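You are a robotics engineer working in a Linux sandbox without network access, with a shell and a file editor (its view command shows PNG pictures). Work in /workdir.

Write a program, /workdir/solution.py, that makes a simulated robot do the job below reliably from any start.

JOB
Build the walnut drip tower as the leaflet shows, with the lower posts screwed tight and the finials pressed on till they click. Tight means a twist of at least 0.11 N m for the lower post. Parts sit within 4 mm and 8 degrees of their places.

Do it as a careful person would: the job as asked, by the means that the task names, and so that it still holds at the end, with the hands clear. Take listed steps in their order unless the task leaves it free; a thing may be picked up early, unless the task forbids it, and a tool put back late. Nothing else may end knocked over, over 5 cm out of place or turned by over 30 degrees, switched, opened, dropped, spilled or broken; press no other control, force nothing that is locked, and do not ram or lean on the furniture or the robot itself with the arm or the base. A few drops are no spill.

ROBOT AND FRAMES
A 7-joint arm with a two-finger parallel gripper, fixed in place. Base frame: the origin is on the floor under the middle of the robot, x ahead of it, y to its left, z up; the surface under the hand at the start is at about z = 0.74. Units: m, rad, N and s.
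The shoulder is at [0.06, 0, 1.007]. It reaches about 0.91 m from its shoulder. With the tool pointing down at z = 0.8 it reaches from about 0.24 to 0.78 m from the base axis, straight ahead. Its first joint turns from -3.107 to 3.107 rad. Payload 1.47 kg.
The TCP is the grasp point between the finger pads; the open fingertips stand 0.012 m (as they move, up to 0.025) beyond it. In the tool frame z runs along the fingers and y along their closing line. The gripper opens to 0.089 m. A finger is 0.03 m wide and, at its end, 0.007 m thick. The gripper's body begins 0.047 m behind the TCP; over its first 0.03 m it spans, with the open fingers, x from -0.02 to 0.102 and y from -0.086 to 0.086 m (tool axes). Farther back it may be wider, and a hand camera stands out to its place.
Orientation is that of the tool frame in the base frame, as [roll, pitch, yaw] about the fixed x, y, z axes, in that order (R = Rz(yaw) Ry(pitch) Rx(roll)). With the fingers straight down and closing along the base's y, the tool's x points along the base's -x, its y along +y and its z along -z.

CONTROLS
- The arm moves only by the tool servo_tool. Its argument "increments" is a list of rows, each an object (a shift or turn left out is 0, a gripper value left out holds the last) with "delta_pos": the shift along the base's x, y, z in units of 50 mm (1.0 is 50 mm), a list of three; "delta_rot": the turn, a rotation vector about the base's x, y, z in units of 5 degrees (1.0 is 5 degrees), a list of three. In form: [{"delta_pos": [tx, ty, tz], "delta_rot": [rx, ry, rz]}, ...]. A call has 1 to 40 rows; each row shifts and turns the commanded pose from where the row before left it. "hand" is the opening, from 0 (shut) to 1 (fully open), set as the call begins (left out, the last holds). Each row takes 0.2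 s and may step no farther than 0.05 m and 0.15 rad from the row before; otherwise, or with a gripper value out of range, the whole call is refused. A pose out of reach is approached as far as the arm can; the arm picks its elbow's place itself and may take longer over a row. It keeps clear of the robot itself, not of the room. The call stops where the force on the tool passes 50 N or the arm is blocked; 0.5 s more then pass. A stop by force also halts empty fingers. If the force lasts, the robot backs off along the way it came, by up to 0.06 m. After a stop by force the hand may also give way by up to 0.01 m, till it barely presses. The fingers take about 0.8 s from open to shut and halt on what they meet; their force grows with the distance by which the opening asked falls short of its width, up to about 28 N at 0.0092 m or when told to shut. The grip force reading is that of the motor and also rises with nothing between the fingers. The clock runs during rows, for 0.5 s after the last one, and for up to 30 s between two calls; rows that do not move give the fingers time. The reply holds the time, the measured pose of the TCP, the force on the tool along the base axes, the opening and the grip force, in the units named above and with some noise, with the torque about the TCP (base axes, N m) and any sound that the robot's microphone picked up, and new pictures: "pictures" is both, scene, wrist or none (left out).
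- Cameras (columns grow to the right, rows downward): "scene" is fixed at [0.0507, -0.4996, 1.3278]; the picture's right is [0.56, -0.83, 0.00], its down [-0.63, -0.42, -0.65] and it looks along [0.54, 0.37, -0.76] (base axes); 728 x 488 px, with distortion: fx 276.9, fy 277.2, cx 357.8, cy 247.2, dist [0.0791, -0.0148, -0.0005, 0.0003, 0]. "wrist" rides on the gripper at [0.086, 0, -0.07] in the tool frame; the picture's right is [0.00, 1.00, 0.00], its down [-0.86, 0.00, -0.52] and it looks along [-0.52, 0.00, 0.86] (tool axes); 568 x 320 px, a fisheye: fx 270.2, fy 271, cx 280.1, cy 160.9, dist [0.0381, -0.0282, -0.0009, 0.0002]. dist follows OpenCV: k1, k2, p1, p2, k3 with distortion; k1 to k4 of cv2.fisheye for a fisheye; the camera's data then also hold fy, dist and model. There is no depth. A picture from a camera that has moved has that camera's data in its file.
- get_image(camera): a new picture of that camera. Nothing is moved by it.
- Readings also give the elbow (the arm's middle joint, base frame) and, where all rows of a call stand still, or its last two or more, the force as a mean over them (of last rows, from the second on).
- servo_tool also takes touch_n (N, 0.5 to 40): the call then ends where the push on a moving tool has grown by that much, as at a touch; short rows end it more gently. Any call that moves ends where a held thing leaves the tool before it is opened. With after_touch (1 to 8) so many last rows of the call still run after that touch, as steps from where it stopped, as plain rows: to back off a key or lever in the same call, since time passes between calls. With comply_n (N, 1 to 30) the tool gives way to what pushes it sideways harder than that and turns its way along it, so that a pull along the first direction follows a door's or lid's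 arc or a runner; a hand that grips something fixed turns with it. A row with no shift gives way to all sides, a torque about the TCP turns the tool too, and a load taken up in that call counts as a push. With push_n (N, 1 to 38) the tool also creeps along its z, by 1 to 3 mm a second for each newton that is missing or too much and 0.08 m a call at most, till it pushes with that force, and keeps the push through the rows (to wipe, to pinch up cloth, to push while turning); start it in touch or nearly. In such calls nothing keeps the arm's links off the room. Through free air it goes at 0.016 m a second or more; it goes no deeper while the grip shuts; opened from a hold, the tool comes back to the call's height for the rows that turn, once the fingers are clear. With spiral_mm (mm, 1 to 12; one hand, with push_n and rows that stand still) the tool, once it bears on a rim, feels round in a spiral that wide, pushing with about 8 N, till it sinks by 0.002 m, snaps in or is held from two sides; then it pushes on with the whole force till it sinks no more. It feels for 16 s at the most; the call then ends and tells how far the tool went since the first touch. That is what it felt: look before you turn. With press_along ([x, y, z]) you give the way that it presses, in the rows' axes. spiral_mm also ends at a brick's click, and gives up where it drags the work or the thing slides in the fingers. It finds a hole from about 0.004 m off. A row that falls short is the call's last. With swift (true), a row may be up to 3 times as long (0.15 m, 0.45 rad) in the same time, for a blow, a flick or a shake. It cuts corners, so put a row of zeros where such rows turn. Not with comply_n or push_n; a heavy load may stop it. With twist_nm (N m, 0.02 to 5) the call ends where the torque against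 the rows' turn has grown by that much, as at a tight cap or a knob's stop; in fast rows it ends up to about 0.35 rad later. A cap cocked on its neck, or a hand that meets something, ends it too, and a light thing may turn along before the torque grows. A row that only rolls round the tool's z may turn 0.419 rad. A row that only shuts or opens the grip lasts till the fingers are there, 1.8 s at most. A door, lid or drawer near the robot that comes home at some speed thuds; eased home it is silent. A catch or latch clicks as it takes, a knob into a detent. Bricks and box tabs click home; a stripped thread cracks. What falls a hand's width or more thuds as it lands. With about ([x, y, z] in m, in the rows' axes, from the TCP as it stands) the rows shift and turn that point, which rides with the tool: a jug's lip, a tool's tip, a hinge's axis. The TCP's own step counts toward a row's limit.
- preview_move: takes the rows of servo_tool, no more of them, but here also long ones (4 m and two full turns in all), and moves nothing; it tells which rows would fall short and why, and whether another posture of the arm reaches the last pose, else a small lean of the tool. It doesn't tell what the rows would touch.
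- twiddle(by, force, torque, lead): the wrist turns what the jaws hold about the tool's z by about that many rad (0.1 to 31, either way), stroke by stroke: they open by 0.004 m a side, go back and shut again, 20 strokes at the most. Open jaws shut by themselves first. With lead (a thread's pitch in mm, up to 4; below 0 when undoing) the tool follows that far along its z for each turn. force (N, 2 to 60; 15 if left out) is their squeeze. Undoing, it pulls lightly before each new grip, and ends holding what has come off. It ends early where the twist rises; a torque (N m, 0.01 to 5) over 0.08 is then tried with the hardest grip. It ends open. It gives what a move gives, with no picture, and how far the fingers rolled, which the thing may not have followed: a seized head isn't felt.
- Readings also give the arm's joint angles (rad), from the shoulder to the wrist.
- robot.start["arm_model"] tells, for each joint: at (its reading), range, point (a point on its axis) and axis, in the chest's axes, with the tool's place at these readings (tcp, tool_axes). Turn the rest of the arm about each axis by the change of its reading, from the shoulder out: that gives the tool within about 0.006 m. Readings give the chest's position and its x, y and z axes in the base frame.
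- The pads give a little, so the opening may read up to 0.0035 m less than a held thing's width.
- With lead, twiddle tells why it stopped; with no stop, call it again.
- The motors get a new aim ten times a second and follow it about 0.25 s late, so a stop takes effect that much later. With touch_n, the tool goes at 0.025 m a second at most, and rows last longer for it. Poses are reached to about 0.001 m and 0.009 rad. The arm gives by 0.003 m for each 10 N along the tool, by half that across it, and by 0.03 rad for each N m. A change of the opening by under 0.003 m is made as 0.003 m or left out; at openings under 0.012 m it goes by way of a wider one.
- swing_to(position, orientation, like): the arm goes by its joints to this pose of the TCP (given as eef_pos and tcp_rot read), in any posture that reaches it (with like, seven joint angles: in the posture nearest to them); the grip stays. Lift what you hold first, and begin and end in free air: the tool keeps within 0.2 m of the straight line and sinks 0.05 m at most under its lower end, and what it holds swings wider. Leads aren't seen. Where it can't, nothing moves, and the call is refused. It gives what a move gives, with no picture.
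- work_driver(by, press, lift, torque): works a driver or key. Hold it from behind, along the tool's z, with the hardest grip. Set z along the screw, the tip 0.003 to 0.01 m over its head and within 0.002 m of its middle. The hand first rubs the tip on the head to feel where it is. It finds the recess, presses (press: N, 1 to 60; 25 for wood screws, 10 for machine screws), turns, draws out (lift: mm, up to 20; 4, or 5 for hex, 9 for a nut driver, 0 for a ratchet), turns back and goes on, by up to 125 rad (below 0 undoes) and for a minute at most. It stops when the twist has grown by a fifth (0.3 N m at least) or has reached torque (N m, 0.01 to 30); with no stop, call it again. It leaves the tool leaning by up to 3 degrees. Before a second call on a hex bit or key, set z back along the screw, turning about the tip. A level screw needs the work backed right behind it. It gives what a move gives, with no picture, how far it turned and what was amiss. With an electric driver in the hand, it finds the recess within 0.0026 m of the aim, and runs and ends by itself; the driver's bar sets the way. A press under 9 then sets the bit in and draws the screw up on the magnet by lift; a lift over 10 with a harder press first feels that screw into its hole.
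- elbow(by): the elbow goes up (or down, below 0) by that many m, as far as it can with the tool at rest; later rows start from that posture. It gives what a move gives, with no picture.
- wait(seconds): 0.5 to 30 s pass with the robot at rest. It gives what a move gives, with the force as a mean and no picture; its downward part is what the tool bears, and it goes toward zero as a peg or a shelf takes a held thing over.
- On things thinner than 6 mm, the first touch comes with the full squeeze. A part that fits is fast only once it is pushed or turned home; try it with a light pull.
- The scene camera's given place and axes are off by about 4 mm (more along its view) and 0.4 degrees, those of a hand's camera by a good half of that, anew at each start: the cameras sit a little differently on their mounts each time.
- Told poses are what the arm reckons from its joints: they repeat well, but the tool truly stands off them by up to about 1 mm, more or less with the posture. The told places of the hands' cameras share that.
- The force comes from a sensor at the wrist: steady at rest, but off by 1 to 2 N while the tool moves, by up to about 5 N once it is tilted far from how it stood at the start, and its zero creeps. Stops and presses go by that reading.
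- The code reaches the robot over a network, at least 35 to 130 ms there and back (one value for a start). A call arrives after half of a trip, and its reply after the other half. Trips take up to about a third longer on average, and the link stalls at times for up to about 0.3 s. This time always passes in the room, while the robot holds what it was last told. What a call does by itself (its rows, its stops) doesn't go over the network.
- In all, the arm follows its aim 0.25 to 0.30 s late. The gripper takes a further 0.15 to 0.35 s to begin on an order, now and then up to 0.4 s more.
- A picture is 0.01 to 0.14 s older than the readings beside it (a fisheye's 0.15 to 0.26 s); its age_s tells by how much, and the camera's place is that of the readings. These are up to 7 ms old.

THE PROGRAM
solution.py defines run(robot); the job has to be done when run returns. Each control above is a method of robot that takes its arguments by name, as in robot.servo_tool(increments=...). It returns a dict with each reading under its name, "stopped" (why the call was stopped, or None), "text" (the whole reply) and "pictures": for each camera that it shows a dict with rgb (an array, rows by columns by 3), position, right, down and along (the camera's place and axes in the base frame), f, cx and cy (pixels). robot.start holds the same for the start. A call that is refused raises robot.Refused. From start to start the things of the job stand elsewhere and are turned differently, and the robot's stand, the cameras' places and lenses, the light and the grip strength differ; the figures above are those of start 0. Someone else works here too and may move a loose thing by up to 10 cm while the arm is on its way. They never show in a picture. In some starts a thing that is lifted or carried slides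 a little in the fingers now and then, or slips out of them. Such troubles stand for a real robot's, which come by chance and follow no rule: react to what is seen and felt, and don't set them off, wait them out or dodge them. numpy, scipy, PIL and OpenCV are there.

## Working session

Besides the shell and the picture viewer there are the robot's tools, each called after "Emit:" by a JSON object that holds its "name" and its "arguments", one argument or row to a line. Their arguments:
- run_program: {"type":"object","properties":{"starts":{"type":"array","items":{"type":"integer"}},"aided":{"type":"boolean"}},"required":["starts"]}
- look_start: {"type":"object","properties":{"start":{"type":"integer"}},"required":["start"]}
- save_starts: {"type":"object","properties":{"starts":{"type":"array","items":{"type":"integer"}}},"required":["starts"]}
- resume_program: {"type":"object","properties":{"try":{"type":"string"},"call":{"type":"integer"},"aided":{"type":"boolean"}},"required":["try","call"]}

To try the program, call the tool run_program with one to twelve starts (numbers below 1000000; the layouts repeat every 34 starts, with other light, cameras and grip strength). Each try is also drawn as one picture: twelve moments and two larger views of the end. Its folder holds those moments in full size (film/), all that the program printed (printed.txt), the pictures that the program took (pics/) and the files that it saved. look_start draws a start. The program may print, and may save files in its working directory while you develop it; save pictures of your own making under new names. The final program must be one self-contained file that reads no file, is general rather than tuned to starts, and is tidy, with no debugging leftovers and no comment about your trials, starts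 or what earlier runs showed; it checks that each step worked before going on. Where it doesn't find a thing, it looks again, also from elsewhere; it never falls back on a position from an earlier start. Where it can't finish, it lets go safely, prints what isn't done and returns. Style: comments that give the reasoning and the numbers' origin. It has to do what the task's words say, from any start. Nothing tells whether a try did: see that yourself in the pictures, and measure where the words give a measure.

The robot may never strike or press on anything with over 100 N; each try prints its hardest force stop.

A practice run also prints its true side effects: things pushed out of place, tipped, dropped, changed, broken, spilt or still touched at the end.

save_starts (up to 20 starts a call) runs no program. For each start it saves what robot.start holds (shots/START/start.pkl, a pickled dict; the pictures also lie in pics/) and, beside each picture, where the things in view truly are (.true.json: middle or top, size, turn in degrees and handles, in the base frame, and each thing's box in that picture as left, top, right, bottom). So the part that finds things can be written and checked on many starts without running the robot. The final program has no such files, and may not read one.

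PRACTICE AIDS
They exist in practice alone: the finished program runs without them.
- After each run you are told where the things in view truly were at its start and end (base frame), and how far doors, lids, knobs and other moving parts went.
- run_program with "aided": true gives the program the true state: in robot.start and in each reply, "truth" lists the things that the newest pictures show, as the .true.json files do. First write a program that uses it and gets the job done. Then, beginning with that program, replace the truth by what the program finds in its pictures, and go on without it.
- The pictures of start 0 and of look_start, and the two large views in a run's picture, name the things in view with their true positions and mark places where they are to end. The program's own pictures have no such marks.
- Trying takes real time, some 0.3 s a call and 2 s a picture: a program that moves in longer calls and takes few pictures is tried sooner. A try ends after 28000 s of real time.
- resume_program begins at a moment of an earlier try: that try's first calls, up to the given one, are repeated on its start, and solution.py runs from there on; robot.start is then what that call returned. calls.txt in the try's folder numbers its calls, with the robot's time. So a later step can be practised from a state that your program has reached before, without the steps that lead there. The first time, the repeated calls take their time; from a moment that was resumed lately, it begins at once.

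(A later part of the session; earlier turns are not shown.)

```bash
cd /workdir; sed -n 420,600p src/70_job.py
```

```text
        return max(hovers + [0.055 if thing.shape is VALVE else 0.035])

    def plan(self, thing, places, hover):
        """How to bring a thing to one of the places, with a usual grasp if one will do; None if there is no way."""
        for options in (grasps, spare_grasps):
            plan = plan_move(self.room, self.arm.aim, thing, self.lift_for(thing), places, hover, options(thing.shape))
            if plan:
                return plan
        return None

    def grip(self, plan):
        """Look at a loose thing from close by, and close the fingers on it."""
        thing, grasp, shape = plan.thing, plan.grasp, plan.thing.shape
        approach = backed(plan.pick @ grasp.hand, grasp.back)
        views = self.side_view(approach, grasp.opening) + [self.go(approach, grasp.opening)]
        seen = self.remeasure(thing, views)
        self.room.loose.remove(thing)
        if not seen or not self.remeasure(seen, views[-1:]):
            self.misses.append(thing)
            raise Lost(f"the {shape.name} isn't where it was", thing)
        seen = self.grounded(seen, views)
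        for tray in self.trays:
            if abs(TRAY.beyond(tray.pose.local(seen.middle))) < shape.radius + 0.025:
                self.refit_tray(tray, views, 0.001, (3, 2, 1.5))
        hand = respun(shape, seen.pose, plan.pick) @ grasp.hand
        if self.room.gap([hand], grasp.balls) < -0.5 * MM:
            self.room.loose.append(seen)
            raise Trouble(f"the {shape.name} needs another grasp")
        self.arm.straight(backed(hand, grasp.back - 0.005), rest=1)
        if self.feel(backed(hand, 0.006), 6, 0.005):
            self.feel(hand, 6)
        squeeze = squash(shape, grasp)
        if np.linalg.norm(self.arm.pose.p - hand.p) < 3 * MM:
            self.arm.grip(grasp.width - squeeze if squeeze else 0.0)
        self.grasp = grasp
        # The pads give by up to 3 mm; a wider reading means that they hold something else as well.
        if not -3 * MM < self.arm.width + squeeze - grasp.width < 1.5 * MM + squeeze:
            self.misses.append(seen)
            self.let_go()
            raise Lost(f"the fingers have missed the {shape.name}", seen)
        # The pads centre and straighten the part along their closing line.
        self.held = Thing(shape, grasp.hand.inverse().shifted((hand.p - self.arm.pose.p) @ hand.R * [1, 0, 1]))
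        self.grasp = grasp._replace(hand=self.held.pose.inverse(), width=grasp.width - squeeze)

    def take(self, plan):
        """Grip a part, lift it clear, and see how it sits."""
        self.grip(plan)
        self.check_hold(self.rise(self.lift_for(plan.thing)))

    def rise(self, height):
        """Go straight up, and take a picture there."""
        if not self.move(line(self.arm.aim, self.arm.aim.raised(height), 0.012), rest=3, look=True):
            raise Trouble("the arm was stopped as it rose")
        return self.view()

    def carried(self):
        return Thing(self.held.shape, self.arm.pose @ self.held.pose)

    def check_hold(self, view):
        """Measure how the part sits in the fingers, unless they squash it out of shape. True if it has slid."""
        if squash(self.held.shape, self.grasp):
            return False
        pose, slid = measure_hold(view, Thing(self.held.shape, self.grasp.hand.inverse()))
        self.held = Thing(self.held.shape, pose)
        if slid:
            self.grasp = self.grasp._replace(hand=pose.inverse())
        return slid

    def let_go(self):
        """Open the fingers and draw the hand back, with a picture from there."""
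        self.held = None
        self.arm.grip(self.grasp.opening)
        self.arm.straight(backed(self.arm.aim, self.grasp.back), 0.015, rest=3, look=True)
        return self.view()

    # ---- setting a part down

    def carry(self, places, hover, grasp):
        """Carry the held part to just over the place that suits the hand best; returns the picture from there."""
        for _ in range(3):
            best = best_hold(self.room, places, self.grasp, hover, []) or best_hold(self.room, places, grasp, hover, [])
            if not best:
                break
            view = self.go(best[1].raised(hover) @ self.held.pose.inverse())
            # After a small slide, lining up will do.
            self.check_hold(view)
            if angle_between(self.carried().pose.axis, best[1].axis) < 4 * DEG:
                return best[1], view
        raise Trouble(f"the {self.held.shape.name} sits too askew in the fingers")

    def insert(self, seat, entry, slack, push, tries):
        """Lower the held part onto its seat; where it lands on the rim, try again a little to each side.

        It is seated once it stands less than slack too high. Returns whether it is.
        """
        over = respun(self.held.shape, seat, self.carried().pose).raised(entry + 2.5 * MM) @ self.held.pose.inverse()
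        # The readings of these short steps steady the aim.
        if not all(self.feel(over.raised(height), step=0.005) for height in (0.006, 0.004, 0.002, 0)):
            return False
        # The tightest holes leave 0.6 mm of play a side, so the tries lie about 0.9 mm apart.
        around = [heading(a + r) * r * MM for r in (0.9, 1.8, 2.7) for a in np.arange(0, 6.2, 1.05 / r ** 0.5)]
        for aside in around[:tries]:
            self.feel(self.arm.aim.raised(-entry - 4.5 * MM), push)
            if self.carried().pose.p[2] < seat.p[2] + slack:
                return True
            self.move(line(self.arm.aim, self.arm.aim.raised(max(over.p[2] - self.arm.aim.p[2], 0)), 0.004), rest=1)
            if not self.feel(over.shifted(aside)):
                break
        return False

    def set_in(self, locate, entry, slack, push, hover, view):
        """Insert the held part where locate finds its seat in a picture; if it won't go, look again and try longer."""
        for tries in (1, 7, 24):
            seat = locate(view, tries > 1)
            if self.insert(seat, entry, slack, push, tries):
                return
            view = self.rise(max(seat.p[2] + hover - self.carried().pose.p[2], 0.012))
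            self.check_hold(view)
        raise Trouble(f"the {self.held.shape.name} doesn't go into its place")

    def clearance(self, spots, ignore):
        """How far spots are from the nearest thing, and from the nearest thing or rim of a tray."""
        low = spots * [1, 1, 0] + UP * (TABLE + 0.015)
        room = np.min([other.distance(low) for other in self.others(ignore, *self.trays)], 0)
        return room, np.min([abs(TRAY.beyond(tray.pose.local(low))) for tray in self.trays] + [room], 0)

    def free_spots(self, ignore=None):
        """A few places well within reach that have the most room round them; a tray's rim stops what rolls."""
        grid = product(*(np.arange(0.06 - half, half - 0.06, 0.015) for half in self.room.table.shape.half[:2]), [0])
        spots = np.array([[*point[:2], self.floor(point)] for point in self.room.table.pose.apply(list(grid))])
        room, rims = self.clearance(spots, ignore)
        merit = (np.minimum(room, 0.1) - 2 * np.maximum(0.06 - rims, 0) + 0.02 * (spots[:, 2] > TABLE)
                 - 0.2 * abs(np.linalg.norm((spots - SHOULDER)[:, :2], axis=1) - 0.5)
                 - 0.04 * np.linalg.norm(spots - (ignore or self.carried()).middle, axis=1))
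        chosen = []
        for spot in spots[np.argsort(-merit)]:
            if len(chosen) < 3 and all(np.linalg.norm(spot - old) > 0.08 for old in chosen):
                chosen.append(spot)
        return chosen

    def rests(self, shape, ignore=None):
        """Sets of poses in which a part may be left on a free spot, the most useful first."""
        def clear(thing):
            skin = thing.pose.apply(shape.skin) + UP * 0.003
            return all(other.distance(skin).min() > 0.002 for other in self.others(ignore))

        spots = self.free_spots(ignore)
        for tilt in RELEASE_TILTS[shape]:
            yaws = np.arange(0, 6.2, 30 * DEG) if tilt % 180 or not shape.round else [0]
            things = filter(clear, (resting(shape, tilt * DEG, yaw, spot) for spot in spots for yaw in yaws))
            places = [pose for thing in things for pose in spins(shape, thing.pose, rolls=[0])]
            if places:
                yield places

    def set_down(self, places):
        """Leave the held part at one of some free places, and see how it has settled."""
        shape = self.held.shape
        place, _ = self.carry(places, 0.025, self.grasp)
        self.feel(self.arm.aim.raised(-0.035), 4)
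        seen = self.remeasure(Thing(shape, place), [self.let_go()])
        if place.tilt > 8 * DEG or not seen:
            self.rise(0.04)
            raise Lost(f"the {shape.name} was laid down to be taken anew", Thing(shape, place))
        self.room.loose.append(seen)

    def put_aside(self, thing):
        """Move a part to a free spot, if it can be reached."""
        for places in self.rests(thing.shape, thing):
            plan = self.plan(thing, places, 0.025)
            if plan:
                self.take(plan)
                self.set_down(places)
                return True
        return False

    def nudge(self, thing):
        """With the shut fingertips, push a part that is hemmed in 3 cm toward open room. True if that can be done."""
        def room_after(shift):
            return self.clearance(skin + shift, thing)[1].min()

        skin, balls = thing.pose.apply(thing.shape.skin), padded_balls(0)
```

```bash
cd /workdir; cat src/20_shapes.py
```

```text
# ------------------------------------------------------------------ shapes
# Sizes are in mm, measured on the parts. A shape's origin is the middle of its
# foot when it stands as in the leaflet.

def circle(radius, height, x=0.0, spacing=4 * MM, start=0.0, end=2 * np.pi):
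    """Points on a level circle or an arc of it, and their tangents."""
    count = int(round(np.clip(2 * np.pi * radius / spacing, 12, 0.18 / spacing) * (end - start) / (2 * np.pi)))
    a = start + (np.arange(count) + 0.5) * (end - start) / max(count, 1)
    c, s = np.cos(a), np.sin(a)
    return np.array([x + radius * c, radius * s, 0 * a + height]).T, np.array([-s, c, 0 * a]).T


def segment(start, end, spacing=4 * MM):
    """Points on a straight edge, and their tangents."""
    run = np.subtract(end, start)
    count = int(np.clip(round(np.linalg.norm(run) / spacing), 1, 30))
    return start + (np.arange(count)[:, None] + 0.5) / count * run, np.tile(unit(run), (count, 1))


def joined(edges):
    return tuple(np.vstack(column) for column in zip(*edges))


def from_box(*beyond):
    """The signed distance from a box, given how far points lie beyond its faces along each of its axes."""
    return np.sqrt((np.maximum(beyond, 0) ** 2).sum(0)) + np.minimum(np.max(beyond, 0), 0)


def inner_points(shape):
    """Points inside the material: from any side, they show the part's colour."""
    box = np.random.default_rng(0).uniform(-1, 1, (4000, 3)) * [shape.radius, shape.radius, shape.height / 2]
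    points = box + shape.middle
    return points[shape.distance(points) < -0.7 * MM][:150]


class Turned:
    """A part with an axis of revolution.

    outside and bore run upward as (radius, height); rims are the circles that
    show as edges in a picture.
    """
    round = True
    CELL = 0.5 * MM
    PAD = 20 * MM

    def __init__(self, name, outside, bore, rims, colour):
        self.name, self.colour = name, colour
        self.outside = np.array(outside) * MM
        self.rims = np.array(rims) * MM
        self.radius, self.height = self.outside.max(0)
        self.half = np.array([self.radius, self.radius, self.height / 2])
        self.middle = UP * self.height / 2
        self.bound = np.hypot(self.radius, self.height / 2)
        self.edges = {spacing: joined([circle(*rim, 0, spacing) for rim in self.rims]) for spacing in (2 * MM, 4 * MM)}
        profile = np.vstack([[0, 0], self.outside, [0, self.height]])
        self.corners, self.runs = profile[:-1], np.diff(profile, axis=0)
        # Convex corners that are no rims show only where they make the silhouette.
        self.bulges = [k for k in range(1, len(self.runs)) if np.linalg.det(self.runs[k - 1:k + 1]) > 0
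                       and abs(self.rims - self.corners[k]).max(1).min() > 1.2 * MM]
        r = np.arange(0, self.radius + self.PAD, self.CELL)[:, None]
        z = np.arange(-self.PAD, self.height + self.PAD, self.CELL) + self.CELL / 2
        solid = r < np.interp(z, *self.outside.T[::-1], left=0, right=0)
        if bore:
            solid &= r >= np.interp(z, *np.array(bore).T[::-1] * MM, left=0, right=0)
        edt = ndimage.distance_transform_edt
        self.field = np.where(solid, 0.5 - edt(solid), edt(~solid) - 0.5) * self.CELL
        heights = np.union1d(self.outside[:, 1], np.arange(0, self.height, 12 * MM))
        rings = [(np.interp(h, *self.outside.T[::-1]), h) for h in heights]
        self.skin = joined([circle(*ring) for ring in rings + list(self.outside)])[0][::2]
        self.core = inner_points(self)

    def distance(self, points):
        """Signed distance of points (own frame) from the material."""
        r, z = np.hypot(points[..., 0], points[..., 1]), points[..., 2] + self.PAD
        i = np.minimum(r / self.CELL + 0.5, self.field.shape[0] - 1).astype(int)
        j = np.clip(z / self.CELL, 0, self.field.shape[1] - 1).astype(int)
        beyond = np.hypot(np.maximum(r - self.radius, 0),
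                          np.maximum(abs(points[..., 2] - self.height / 2) - self.height / 2, 0))
        return np.where(beyond > self.PAD, beyond, self.field[i, j])

    def contour(self, eye):
        """The rims, and the lines where the surface turns away from the eye."""
        spacing = (2 if np.linalg.norm(eye - self.middle) < 0.2 else 4) * MM
        (r, z), (dr, dz), toward = self.corners.T, self.runs.T, bearing(eye)
        facing = np.arccos(np.clip((r * dz + dr * (eye[2] - z)) / (np.hypot(*eye[:2]) * dz + 1e-12), -1, 1))
        edges = [self.edges[spacing]]
        for side in (-1, 1):
            for k in np.flatnonzero((dz > 2 * MM) & (abs(np.cos(facing)) < 0.95)):
                out = heading(toward + side * facing[k])
                start = out * r[k] + UP * z[k]
                edges.append(segment(start, start + out * dr[k] + UP * dz[k], spacing))
            edges += [circle(r[k], z[k], 0, spacing, *sorted(toward + side * facing[k - 1:k + 1])) for k in self.bulges]
        return joined(edges)

    def depth_below(self, axis):
        """How far the part reaches below its origin when its axis points this way."""
        return max(self.outside @ [np.hypot(*axis[:2]), -axis[2]])


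class Board:
    """A flat, oblong part; rims are circles on it as (radius, height, x)."""
    round = False

    def __init__(self, name, size, rims, colour, hole=0.0, inset=0.0):
        self.name, self.colour, self.hole = name, colour, hole * MM
        self.half = np.array(size) * MM / 2
        self.height = size[2] * MM
        self.radius = np.hypot(*self.half[:2])
        self.middle = UP * self.height / 2
        self.bound = np.linalg.norm(self.half)
        self.rims = np.array(rims).reshape(-1, 3) * MM
        x, y, z = *(self.half[:2] - inset * MM), self.height - inset * MM
        corners = np.array([(x, y, z), (-x, y, z), (-x, -y, z), (x, -y, z)])
        sides = [segment(a, b) for a, b in zip(corners, np.roll(corners, 1, 0))]
        self.edges = joined(sides + [circle(*rim) for rim in self.rims])
        top = joined(sides)[0][::2]
        self.skin = np.vstack([top, top * [1, 1, 0]])
        self.core = inner_points(self)

    def distance(self, points):
        box = from_box(*(abs(points[..., k] - self.middle[k]) - self.half[k] for k in range(3)))
        return np.maximum(box, self.hole - np.hypot(points[..., 0], points[..., 1])) if self.hole else box

    def contour(self, eye):
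        return self.edges

    def depth_below(self, axis):
        return 0.0


class Tray(Board):
    """A shallow tray: a floor within a thin rim with round corners."""
    FLOOR = 6 * MM
    RIM = 2.7 * MM
    CORNER = 12 * MM

    def beyond(self, points):
        """How far points lie outside the rim, seen from above."""
        return from_box(*(abs(points[..., k]) - self.half[k] + self.CORNER for k in range(2))) - self.CORNER

    def distance(self, points):
        beyond, z = self.beyond(points), points[..., 2]
        rim = from_box(abs(beyond + self.RIM / 2) - self.RIM / 2, z - self.height)
        return np.minimum(rim, from_box(beyond, z - self.FLOOR))

    def contour(self, eye):
        points, tangents = self.edges
        straight = (abs(points[:, :2]) < self.half[:2] - self.CORNER).any(1)
        points, tangents = points[straight], tangents[straight]
        return joined([(points, tangents), (points + self.RIM * np.cross(tangents, UP), tangents)])


POST_X = 72 * MM        # studs and shelf holes lie this far from the middle

BASE = Board("base", (190, 120, 18), [(44.7, 20.5, 0), (42.1, 20.5, 0)], "wood", inset=0.4)
TRAY = Tray("tray", (270, 329.4, 16.5), [], "tray")
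SHELF = Board("shelf", (184, 58, 10), [(22, 10, 0), (5.5, 10, 72), (5.5, 10, -72)], "wood", hole=22)
LOWER_POST = Turned("lower post", [(9.9, 0), (9.9, 122), (4.9, 122), (4.9, 156), (3.5, 157.5)], [],
                    [(10, 121.8), (5, 155.8), (3.5, 157.7)], "wood brass")
UPPER_POST = Turned("upper post", [(9.8, 0), (9.9, 128), (4.9, 128), (4.9, 147), (3.5, 148.5)], [],
                    [(10, 128.2), (4.9, 129), (5, 147), (3.5, 148.7)], "dark brass")
CARAFE = Turned("carafe", [(38, 0), (38.5, 3), (40.2, 30), (40.5, 52), (24.6, 78), (24.6, 100.5)],
                [(36.5, 4), (38.5, 52), (22.6, 78), (22.6, 100.5)], [(38.5, 3), (24.3, 100.5), (22.5, 100.3)], "glass")
COVER = Turned("carafe cover", [(20, 0), (20, 8), (27, 8), (27, 15)], [(8, 0), (8, 15)],
               [(27, 9), (27, 15), (8, 15)], "dark sheen")
RING = Turned("seat ring", [(21.7, 0), (21.7, 8.5), (27, 8.5), (27, 16)], [(18.5, 0), (18.5, 16)],
              [(27, 9.3), (27, 15.8), (18.4, 15.7), (18.6, 1.2)], "white stone")
BREW_GLASS = Turned("brew glass", [(3, 0), (3, 10), (17.3, 12), (17.3, 19), (27.8, 25.5), (27.8, 94.5)],
                    [(15, 22), (25.6, 28), (25.6, 94.5)], [(27.3, 25.2), (28, 94.5), (25.6, 94.5)], "glass")
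FILTER = Turned("stone filter", [(23.2, 0), (24, 4.5), (2.4, 4.5), (2.4, 45), (6, 45), (6, 57), (4.5, 58.5)], [],
                [(23.8, 4.4), (20.6, 6), (6, 57), (4.4, 58.5)], "white stone")
DISH = Turned("shower dish", [(24.5, 0), (24.5, 6), (29.3, 6), (29.3, 16.2)],
              [(23, 2), (23, 7), (28, 8), (28, 16.2)], [(29.3, 6.4), (29.3, 16.3)], "copper glint")
FINIAL = Turned("finial", [(10.2, 0), (10.2, 13.6), (9.5, 17), (6.7, 21.4)], [(5, 0), (5, 18)],
                [(10.2, 0.2), (5, 0), (6.7, 21.3)], "brass glint")
VALVE = Turned("drip valve", [(2.7, 0), (2.7, 8), (5, 8), (5, 27), (17.5, 27), (17.5, 40), (24, 40), (24, 48.2)],
               [(15.5, 30), (15.5, 48.2)], [(24, 48.2), (15.6, 47.2)], "brass glint")
WATER_GLASS = Turned("water glass", [(12.8, 0), (12.8, 14), (28.4, 25.5), (29.5, 96)],
                     [(11.5, 16), (27, 27), (27.7, 96)], [(28.5, 26), (29.7, 96), (27.7, 96)], "glass")
LID = Turned("lid", [(27, 0), (27, 7), (30.6, 7), (30.6, 10.5), (28.6, 12.5), (9, 13), (9, 25.8), (6.9, 28)], [],
             [(30.6, 10.5), (8.9, 13.1), (9, 25.8), (6.9, 28)], "wood")
# The sleeves on the trays in which these parts can stand; the tallest, which is the easiest to tell, comes first.
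HOLDERS = {part: Turned("holder", [(radius, 0), (radius, height)], [(radius - 3.5, 0), (radius - 3.5, height)],
                        [(radius, 0), (radius, height), (radius - 3.5, height)], "holder")
           for part, radius, height in ((VALVE, 23, 39), (BREW_GLASS, 22.5, 22), (WATER_GLASS, 18, 10))}
# What the posts and the shelves rest in or on, on their trays.
COLLAR = Turned("collar", [(14, 0), (14, 12)], [(11, 0), (11, 12)], [(14, 12)], None)
RIBS = Board("ribs", (96, 44, 7), [], None)
BASE.hub = Turned("brass ring", [(42, 17), (42, 20.5)], [], BASE.rims[:, :2] / MM, "wood")
SHELF.hub = Turned("shelf hole", [(29, 6.5), (29, 10)], [(22, 6.5), (22, 10)], [(22, 10)], "wood")


class Thing:
    """A shape at a place in the room; rating tells how well pictures bear that out, from 0 to 1."""

    def __init__(self, shape, pose, rating=0.0):
        self.shape, self.rating = shape, rating
        self.place(pose)

    def place(self, pose):
        self.pose, self.middle, extent = pose, pose.apply(self.shape.middle), abs(pose.R) @ self.shape.half
        self.box = self.middle - extent, self.middle + extent

    def distance(self, points):
        return self.shape.distance(self.pose.local(points))
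```

```bash
cd /workdir; cat src/30_arm.py | sed -n 95,319p
```

```text
    yaw, lean, roll = hand_angles(pose)
    v = pose.p - SHOULDER
    return np.array([bearing(v), np.hypot(*v[:2]), pose.p[2], wrap(yaw - bearing(v)), lean, roll])


def from_polar(c):
    p = SHOULDER * [1, 1, 0] + heading(c[0]) * c[1] + UP * c[2]
    return hand_pose(p, c[0] + c[3], c[4], c[5])


def polar_span(a, b):
    """The length of the way between two polar poses, and the hand's turn on it."""
    d = b - a
    return (np.linalg.norm([d[0] * max(a[1], b[1]), d[1], d[2]]),
            np.linalg.norm([d[0] + d[3], d[4], d[5]]) + abs(d[5]) / 2)


def arc(start, end, step, swing=0.14):
    """Poses from start to end that go round the shoulder and never wind the wrist past its stop."""
    a, b = to_polar(start), to_polar(end)
    count = int(np.ceil(max(*np.divide(polar_span(a, b), (step, swing)), 1e-6)))
    return [from_polar(a + (b - a) * k / count) for k in range(1, count + 1)]


def backed(hand, distance):
    return hand.shifted(-hand.axis * distance)


def detours(end):
    """Places by which to leave or reach a pose: higher, nearer the robot, with the hand as it is or straight."""
    c = to_polar(end)
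    heights = [c[2] + 0.025, c[2] + 0.06] + [z for z in (0.94, 1.01, 1.08, 1.15, 1.22, 1.3) if z > c[2] + 0.08]
    radii = [c[1]] + [r for r in (c[1] - 0.04, 0.55, 0.45, 0.32) if r < c[1] - 0.03]
    attitudes = [c[3:]] + [[0, lean, 0] for lean in (0, 0.5) if np.linalg.norm(c[3:] - [0, lean, 0]) > 0.45]
    return ([backed(end, 0.04), backed(end, 0.08)]
            + [from_polar([c[0], r, z, *angles]) for z, r, angles in product(heights, radii, attitudes)])


def shafts(low, high):
    """Places a hand's length from the high end of a way, between which a carried part can rise or sink."""
    heights = [z for z in (low.p[2], low.p[2] + 0.05, low.p[2] + 0.12) if z < high.p[2] - 0.05] + [high.p[2] + 0.005]
    return [Pose([*(high.p + 0.15 * heading(angle))[:2], z], high.R)
            for angle in np.arange(0, 6.2, 45 * DEG) for z in heights if len(heights) > 1]


def line(start, end, step):
    """Poses along a straight way, within the 0.15 rad that a row may turn."""
    shift, swing = end.p - start.p, turn_between(start.R, end.R)
    count = int(np.ceil(max(np.linalg.norm(shift) / step, np.linalg.norm(swing) / 0.14, 1e-6)))
    return [start.nudged(np.r_[shift, swing] * k / count) for k in range(1, count + 1)]


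class Trouble(Exception):
    """A step did not go as it should."""


class Stopped(Trouble):
    """The arm did not get where it was sent."""


class Lost(Trouble):
    """A part is not where it was thought to be."""

    def __init__(self, message, thing):
        super().__init__(message)
        self.thing = thing


class Room:
    """What the arm has to keep clear of."""

    def __init__(self):
        self.fixtures, self.loose, self.tower = [], [], []
        self.doubtful = []          # what the arm keeps clear of, though it may not be there
        self.table, self.bins = None, []
        self.whim = 0.0             # how much chance has a say in the plans, so that one that failed isn't repeated

    @property
    def things(self):
        return self.fixtures + self.loose + self.tower

    def gaps(self, poses, balls, ignore=()):
        """For each pose, how near the arm and the hand's balls come to anything, up to 5 cm; -1 out of reach."""
        arm = postures(poses)
        hands = np.array([pose.R for pose in poses]) @ balls[:, :3].T + np.array([pose.p for pose in poses])[..., None]
        gaps = np.full(len(poses), 0.05)
        links = arm.links.swapaxes(1, 2), np.full(arm.links.shape[1], LINK_RADIUS)
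        for centres, radii in ((hands, balls[:, 3]), links):
            gaps = np.minimum(gaps, (centres[:, 2] - radii).min(1) - TABLE)
            low, high = (centres - radii).min(2), (centres + radii).max(2)
            for thing in self.things + self.doubtful:
                margin = np.maximum(gaps, 0)[:, None]
                near = ((low < thing.box[1] + margin) & (high > thing.box[0] - margin)).all(1)
                if near.any() and thing not in ignore:
                    gaps[near] = np.minimum(gaps[near], (thing.distance(centres[near].swapaxes(1, 2)) - radii).min(1))
        return np.where(arm.spare > 0.001, gaps, -1.0)

    def gap(self, poses, balls, ignore=()):
        return self.gaps(poses, balls, ignore).min()

    def elbow_room(self, arm):
        """For each of some postures, how far the elbow may stray before the forearm meets the tower."""
        shares = np.linspace(1, 0, 7)[:-1]
        rooms = [((thing.distance(arm.links[:, 5:-1]) - LINK_RADIUS) / shares).min(1) for thing in self.tower]
        return np.min(rooms + [np.ones(len(arm.links))], 0)

    def peril(self, poses):
        """How far poses are into the zone where a part that fell would be gone: the table's margin and the bins."""
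        points = np.array([pose.p for pose in poses]) * [1, 1, 0] + UP * (TABLE + 0.05)
        depths = [self.table.distance(points + UP * 0.05)] + [-box.distance(points) for box in self.bins]
        return np.maximum(np.max(depths, 0) + 0.06, 0)

    def route(self, start, goal, balls, ignore=(), laden=False):
        """The legs of a short, free way, or None. Legs are checked only once the shortest way leads over them."""
        ends = np.array([start.p, goal.p])
        tight = np.maximum(self.gaps([start, goal], balls, ignore), -0.004)

        def toll(poses):
            """A way may be as tight as its ends are there; farther on it needs 8 mm, and should have 3 cm."""
            gaps = self.gaps(poses, balls, ignore)
            away = np.linalg.norm(np.array([pose.p for pose in poses])[:, None] - ends, axis=2)
            # At the very edge of the postures that are planned with, the arm may stand just beyond it.
            gaps[(gaps == -1) & (away[:, 0] < 0.04) & (tight[0] == -0.004)] = 0.008
            needed = np.minimum(0.008, (np.minimum(0.7 * tight, tight - MM) + 0.15 * away).min(1))
            wanted = np.minimum(0.03, (tight + 0.3 * away).min(1))
            risk = laden and max(0, self.peril(poses).max() - self.peril([start, goal]).max() - 0.005)
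            return np.inf if (gaps < needed).any() else 25 * max(0, (wanted - gaps).max()) + min(5 * risk, 0.35)

        low, high = sorted((start, goal), key=lambda end: end.p[2])
        extras = shafts(low, high) if laden else []
        if not extras and toll(arc(start, goal, 0.012, 0.07)) == 0:
            return [(start, goal)]
        stops = [start, goal] + [pose for pose in detours(start) + detours(goal) + extras if toll([pose]) < 0.4]
        polar = [to_polar(stop) for stop in stops]
        costs = np.array([[np.dot(polar_span(a, b), (1, 0.08)) + 0.02 for a in polar] for b in polar])
        # A part is carried low, where a fall would do the least harm.
        heights = np.array([max(stop.p[2] - low.p[2], 0) for stop in stops])
        costs *= 1 + laden * 5 * (heights + heights[:, None])
        checked = set()
        while len(checked) < 1600:
            lengths, before = dijkstra(costs, indices=0, return_predecessors=True)
            if np.isinf(lengths[1]):
                break
            way = [1]
            while way[0]:
                way.insert(0, before[way[0]])
            legs = [leg for leg in zip(way, way[1:]) if leg not in checked]
            if not legs:
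                return [(stops[a], stops[b]) for a, b in zip(way, way[1:])]
            # Legs mostly fail at the ends of a way, and grossly, which a coarse look shows sooner.
            a, b = min(legs, key=min)
            checked |= {(a, b), (b, a)}
            extra = toll(arc(stops[a], stops[b], 0.06, 0.4))
            if np.isfinite(extra):
                extra = toll(arc(stops[a], stops[b], 0.012, 0.07))
            costs[a, b] = costs[b, a] = costs[a, b] + extra
            # Where one leg is blocked, others from the same stops mostly are, so other stops get their turn.
            costs[[a, b]] += 0.01 * np.isinf(extra)
        return None


class Arm:
    """The robot's controls, in terms of poses.

    Rows move the commanded pose, and the joints settle up to 0.6 mm off it, now
    to this side, now to that. So aim, the estimate of that pose, follows the
    readings only slowly; going by each reading would double the scatter.
    """

    def __init__(self, robot):
        self.robot, self.heard = robot, ""
        self.read(robot.start)

    def read(self, reply, aim=None):
        self.reply = reply
        self.pose = Pose(reply["eef_pos"], Rotation.from_euler("xyz", reply["tcp_rot"]).as_matrix())
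        self.width = reply["gripper_width"]
        # Where the upper arm passes the vertical, the first and third joints may each take half a turn.
        self.wound = abs(reply["joint angles"][2]) > 1.2
        self.stopped = reply["stopped"]
        self.heard += "".join(row for row in reply["text"].splitlines() if row.startswith("heard"))
        self.aim = self.pose
        if aim and not self.stopped:
            miss = np.r_[self.pose.p - aim.p, turn_between(aim.R, self.pose.R)]
            if np.linalg.norm(miss[:3]) < 2.5 * MM and np.linalg.norm(miss[3:]) < 0.02:
                self.aim = aim.nudged(0.3 * miss)

    def follow(self, poses, rest=0, width=None, look=False, **options):
        """Go through poses, one row each, then rest for some rows. True if nothing stopped the arm."""
        poses = list(poses)
        poses += [poses[-1] if poses else self.aim] * rest
        if width is not None:
            options["hand"] = float(np.clip(width / FULL_OPENING, 0, 1))
        while poses:
            # A call has 40 rows at most; where another follows, two of them let the arm catch up.
            part, poses = (poses, []) if len(poses) <= 40 else (poses[:38] + poses[37:38] * 2, poses[38:])
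            rows = [{} if new is old else {"delta_pos": ((new.p - old.p) / 0.05).tolist(),
                                           "delta_rot": (turn_between(old.R, new.R) / (5 * DEG)).tolist()}
                    for old, new in zip([self.aim] + part, part)]
            if look and not poses:
                options["pictures"] = "wrist"
            self.read(self.robot.servo_tool(increments=rows, **options), part[-1])
            if self.stopped:
                return False
            if poses:
                poses[:1] = line(self.aim, poses[0], 0.048)
        return True

    def straight(self, goal, step=0.02, **options):
        return self.follow(line(self.aim, goal, step), **options)

    def grip(self, width):
        self.follow([], rest=1, width=width)

    def unwind(self, pose):
        """Go to a pose by the joints, into the posture with which the ways are planned."""
        orientation = Rotation.from_matrix(pose.R).as_euler("xyz")
        with suppress(self.robot.Refused):
            self.read(self.robot.swing_to(position=pose.p.tolist(), orientation=orientation.tolist(),
                                          like=postures([pose]).angles[0].tolist()))

    def lift_elbow(self):
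        """Long moves let the elbow drift sideways, and the ways are planned with it on top."""
        if np.linalg.norm(self.reply["elbow"] - postures([self.pose]).links[0, 4]) > 0.05:
            self.read(self.robot.elbow(by=0.15))
```

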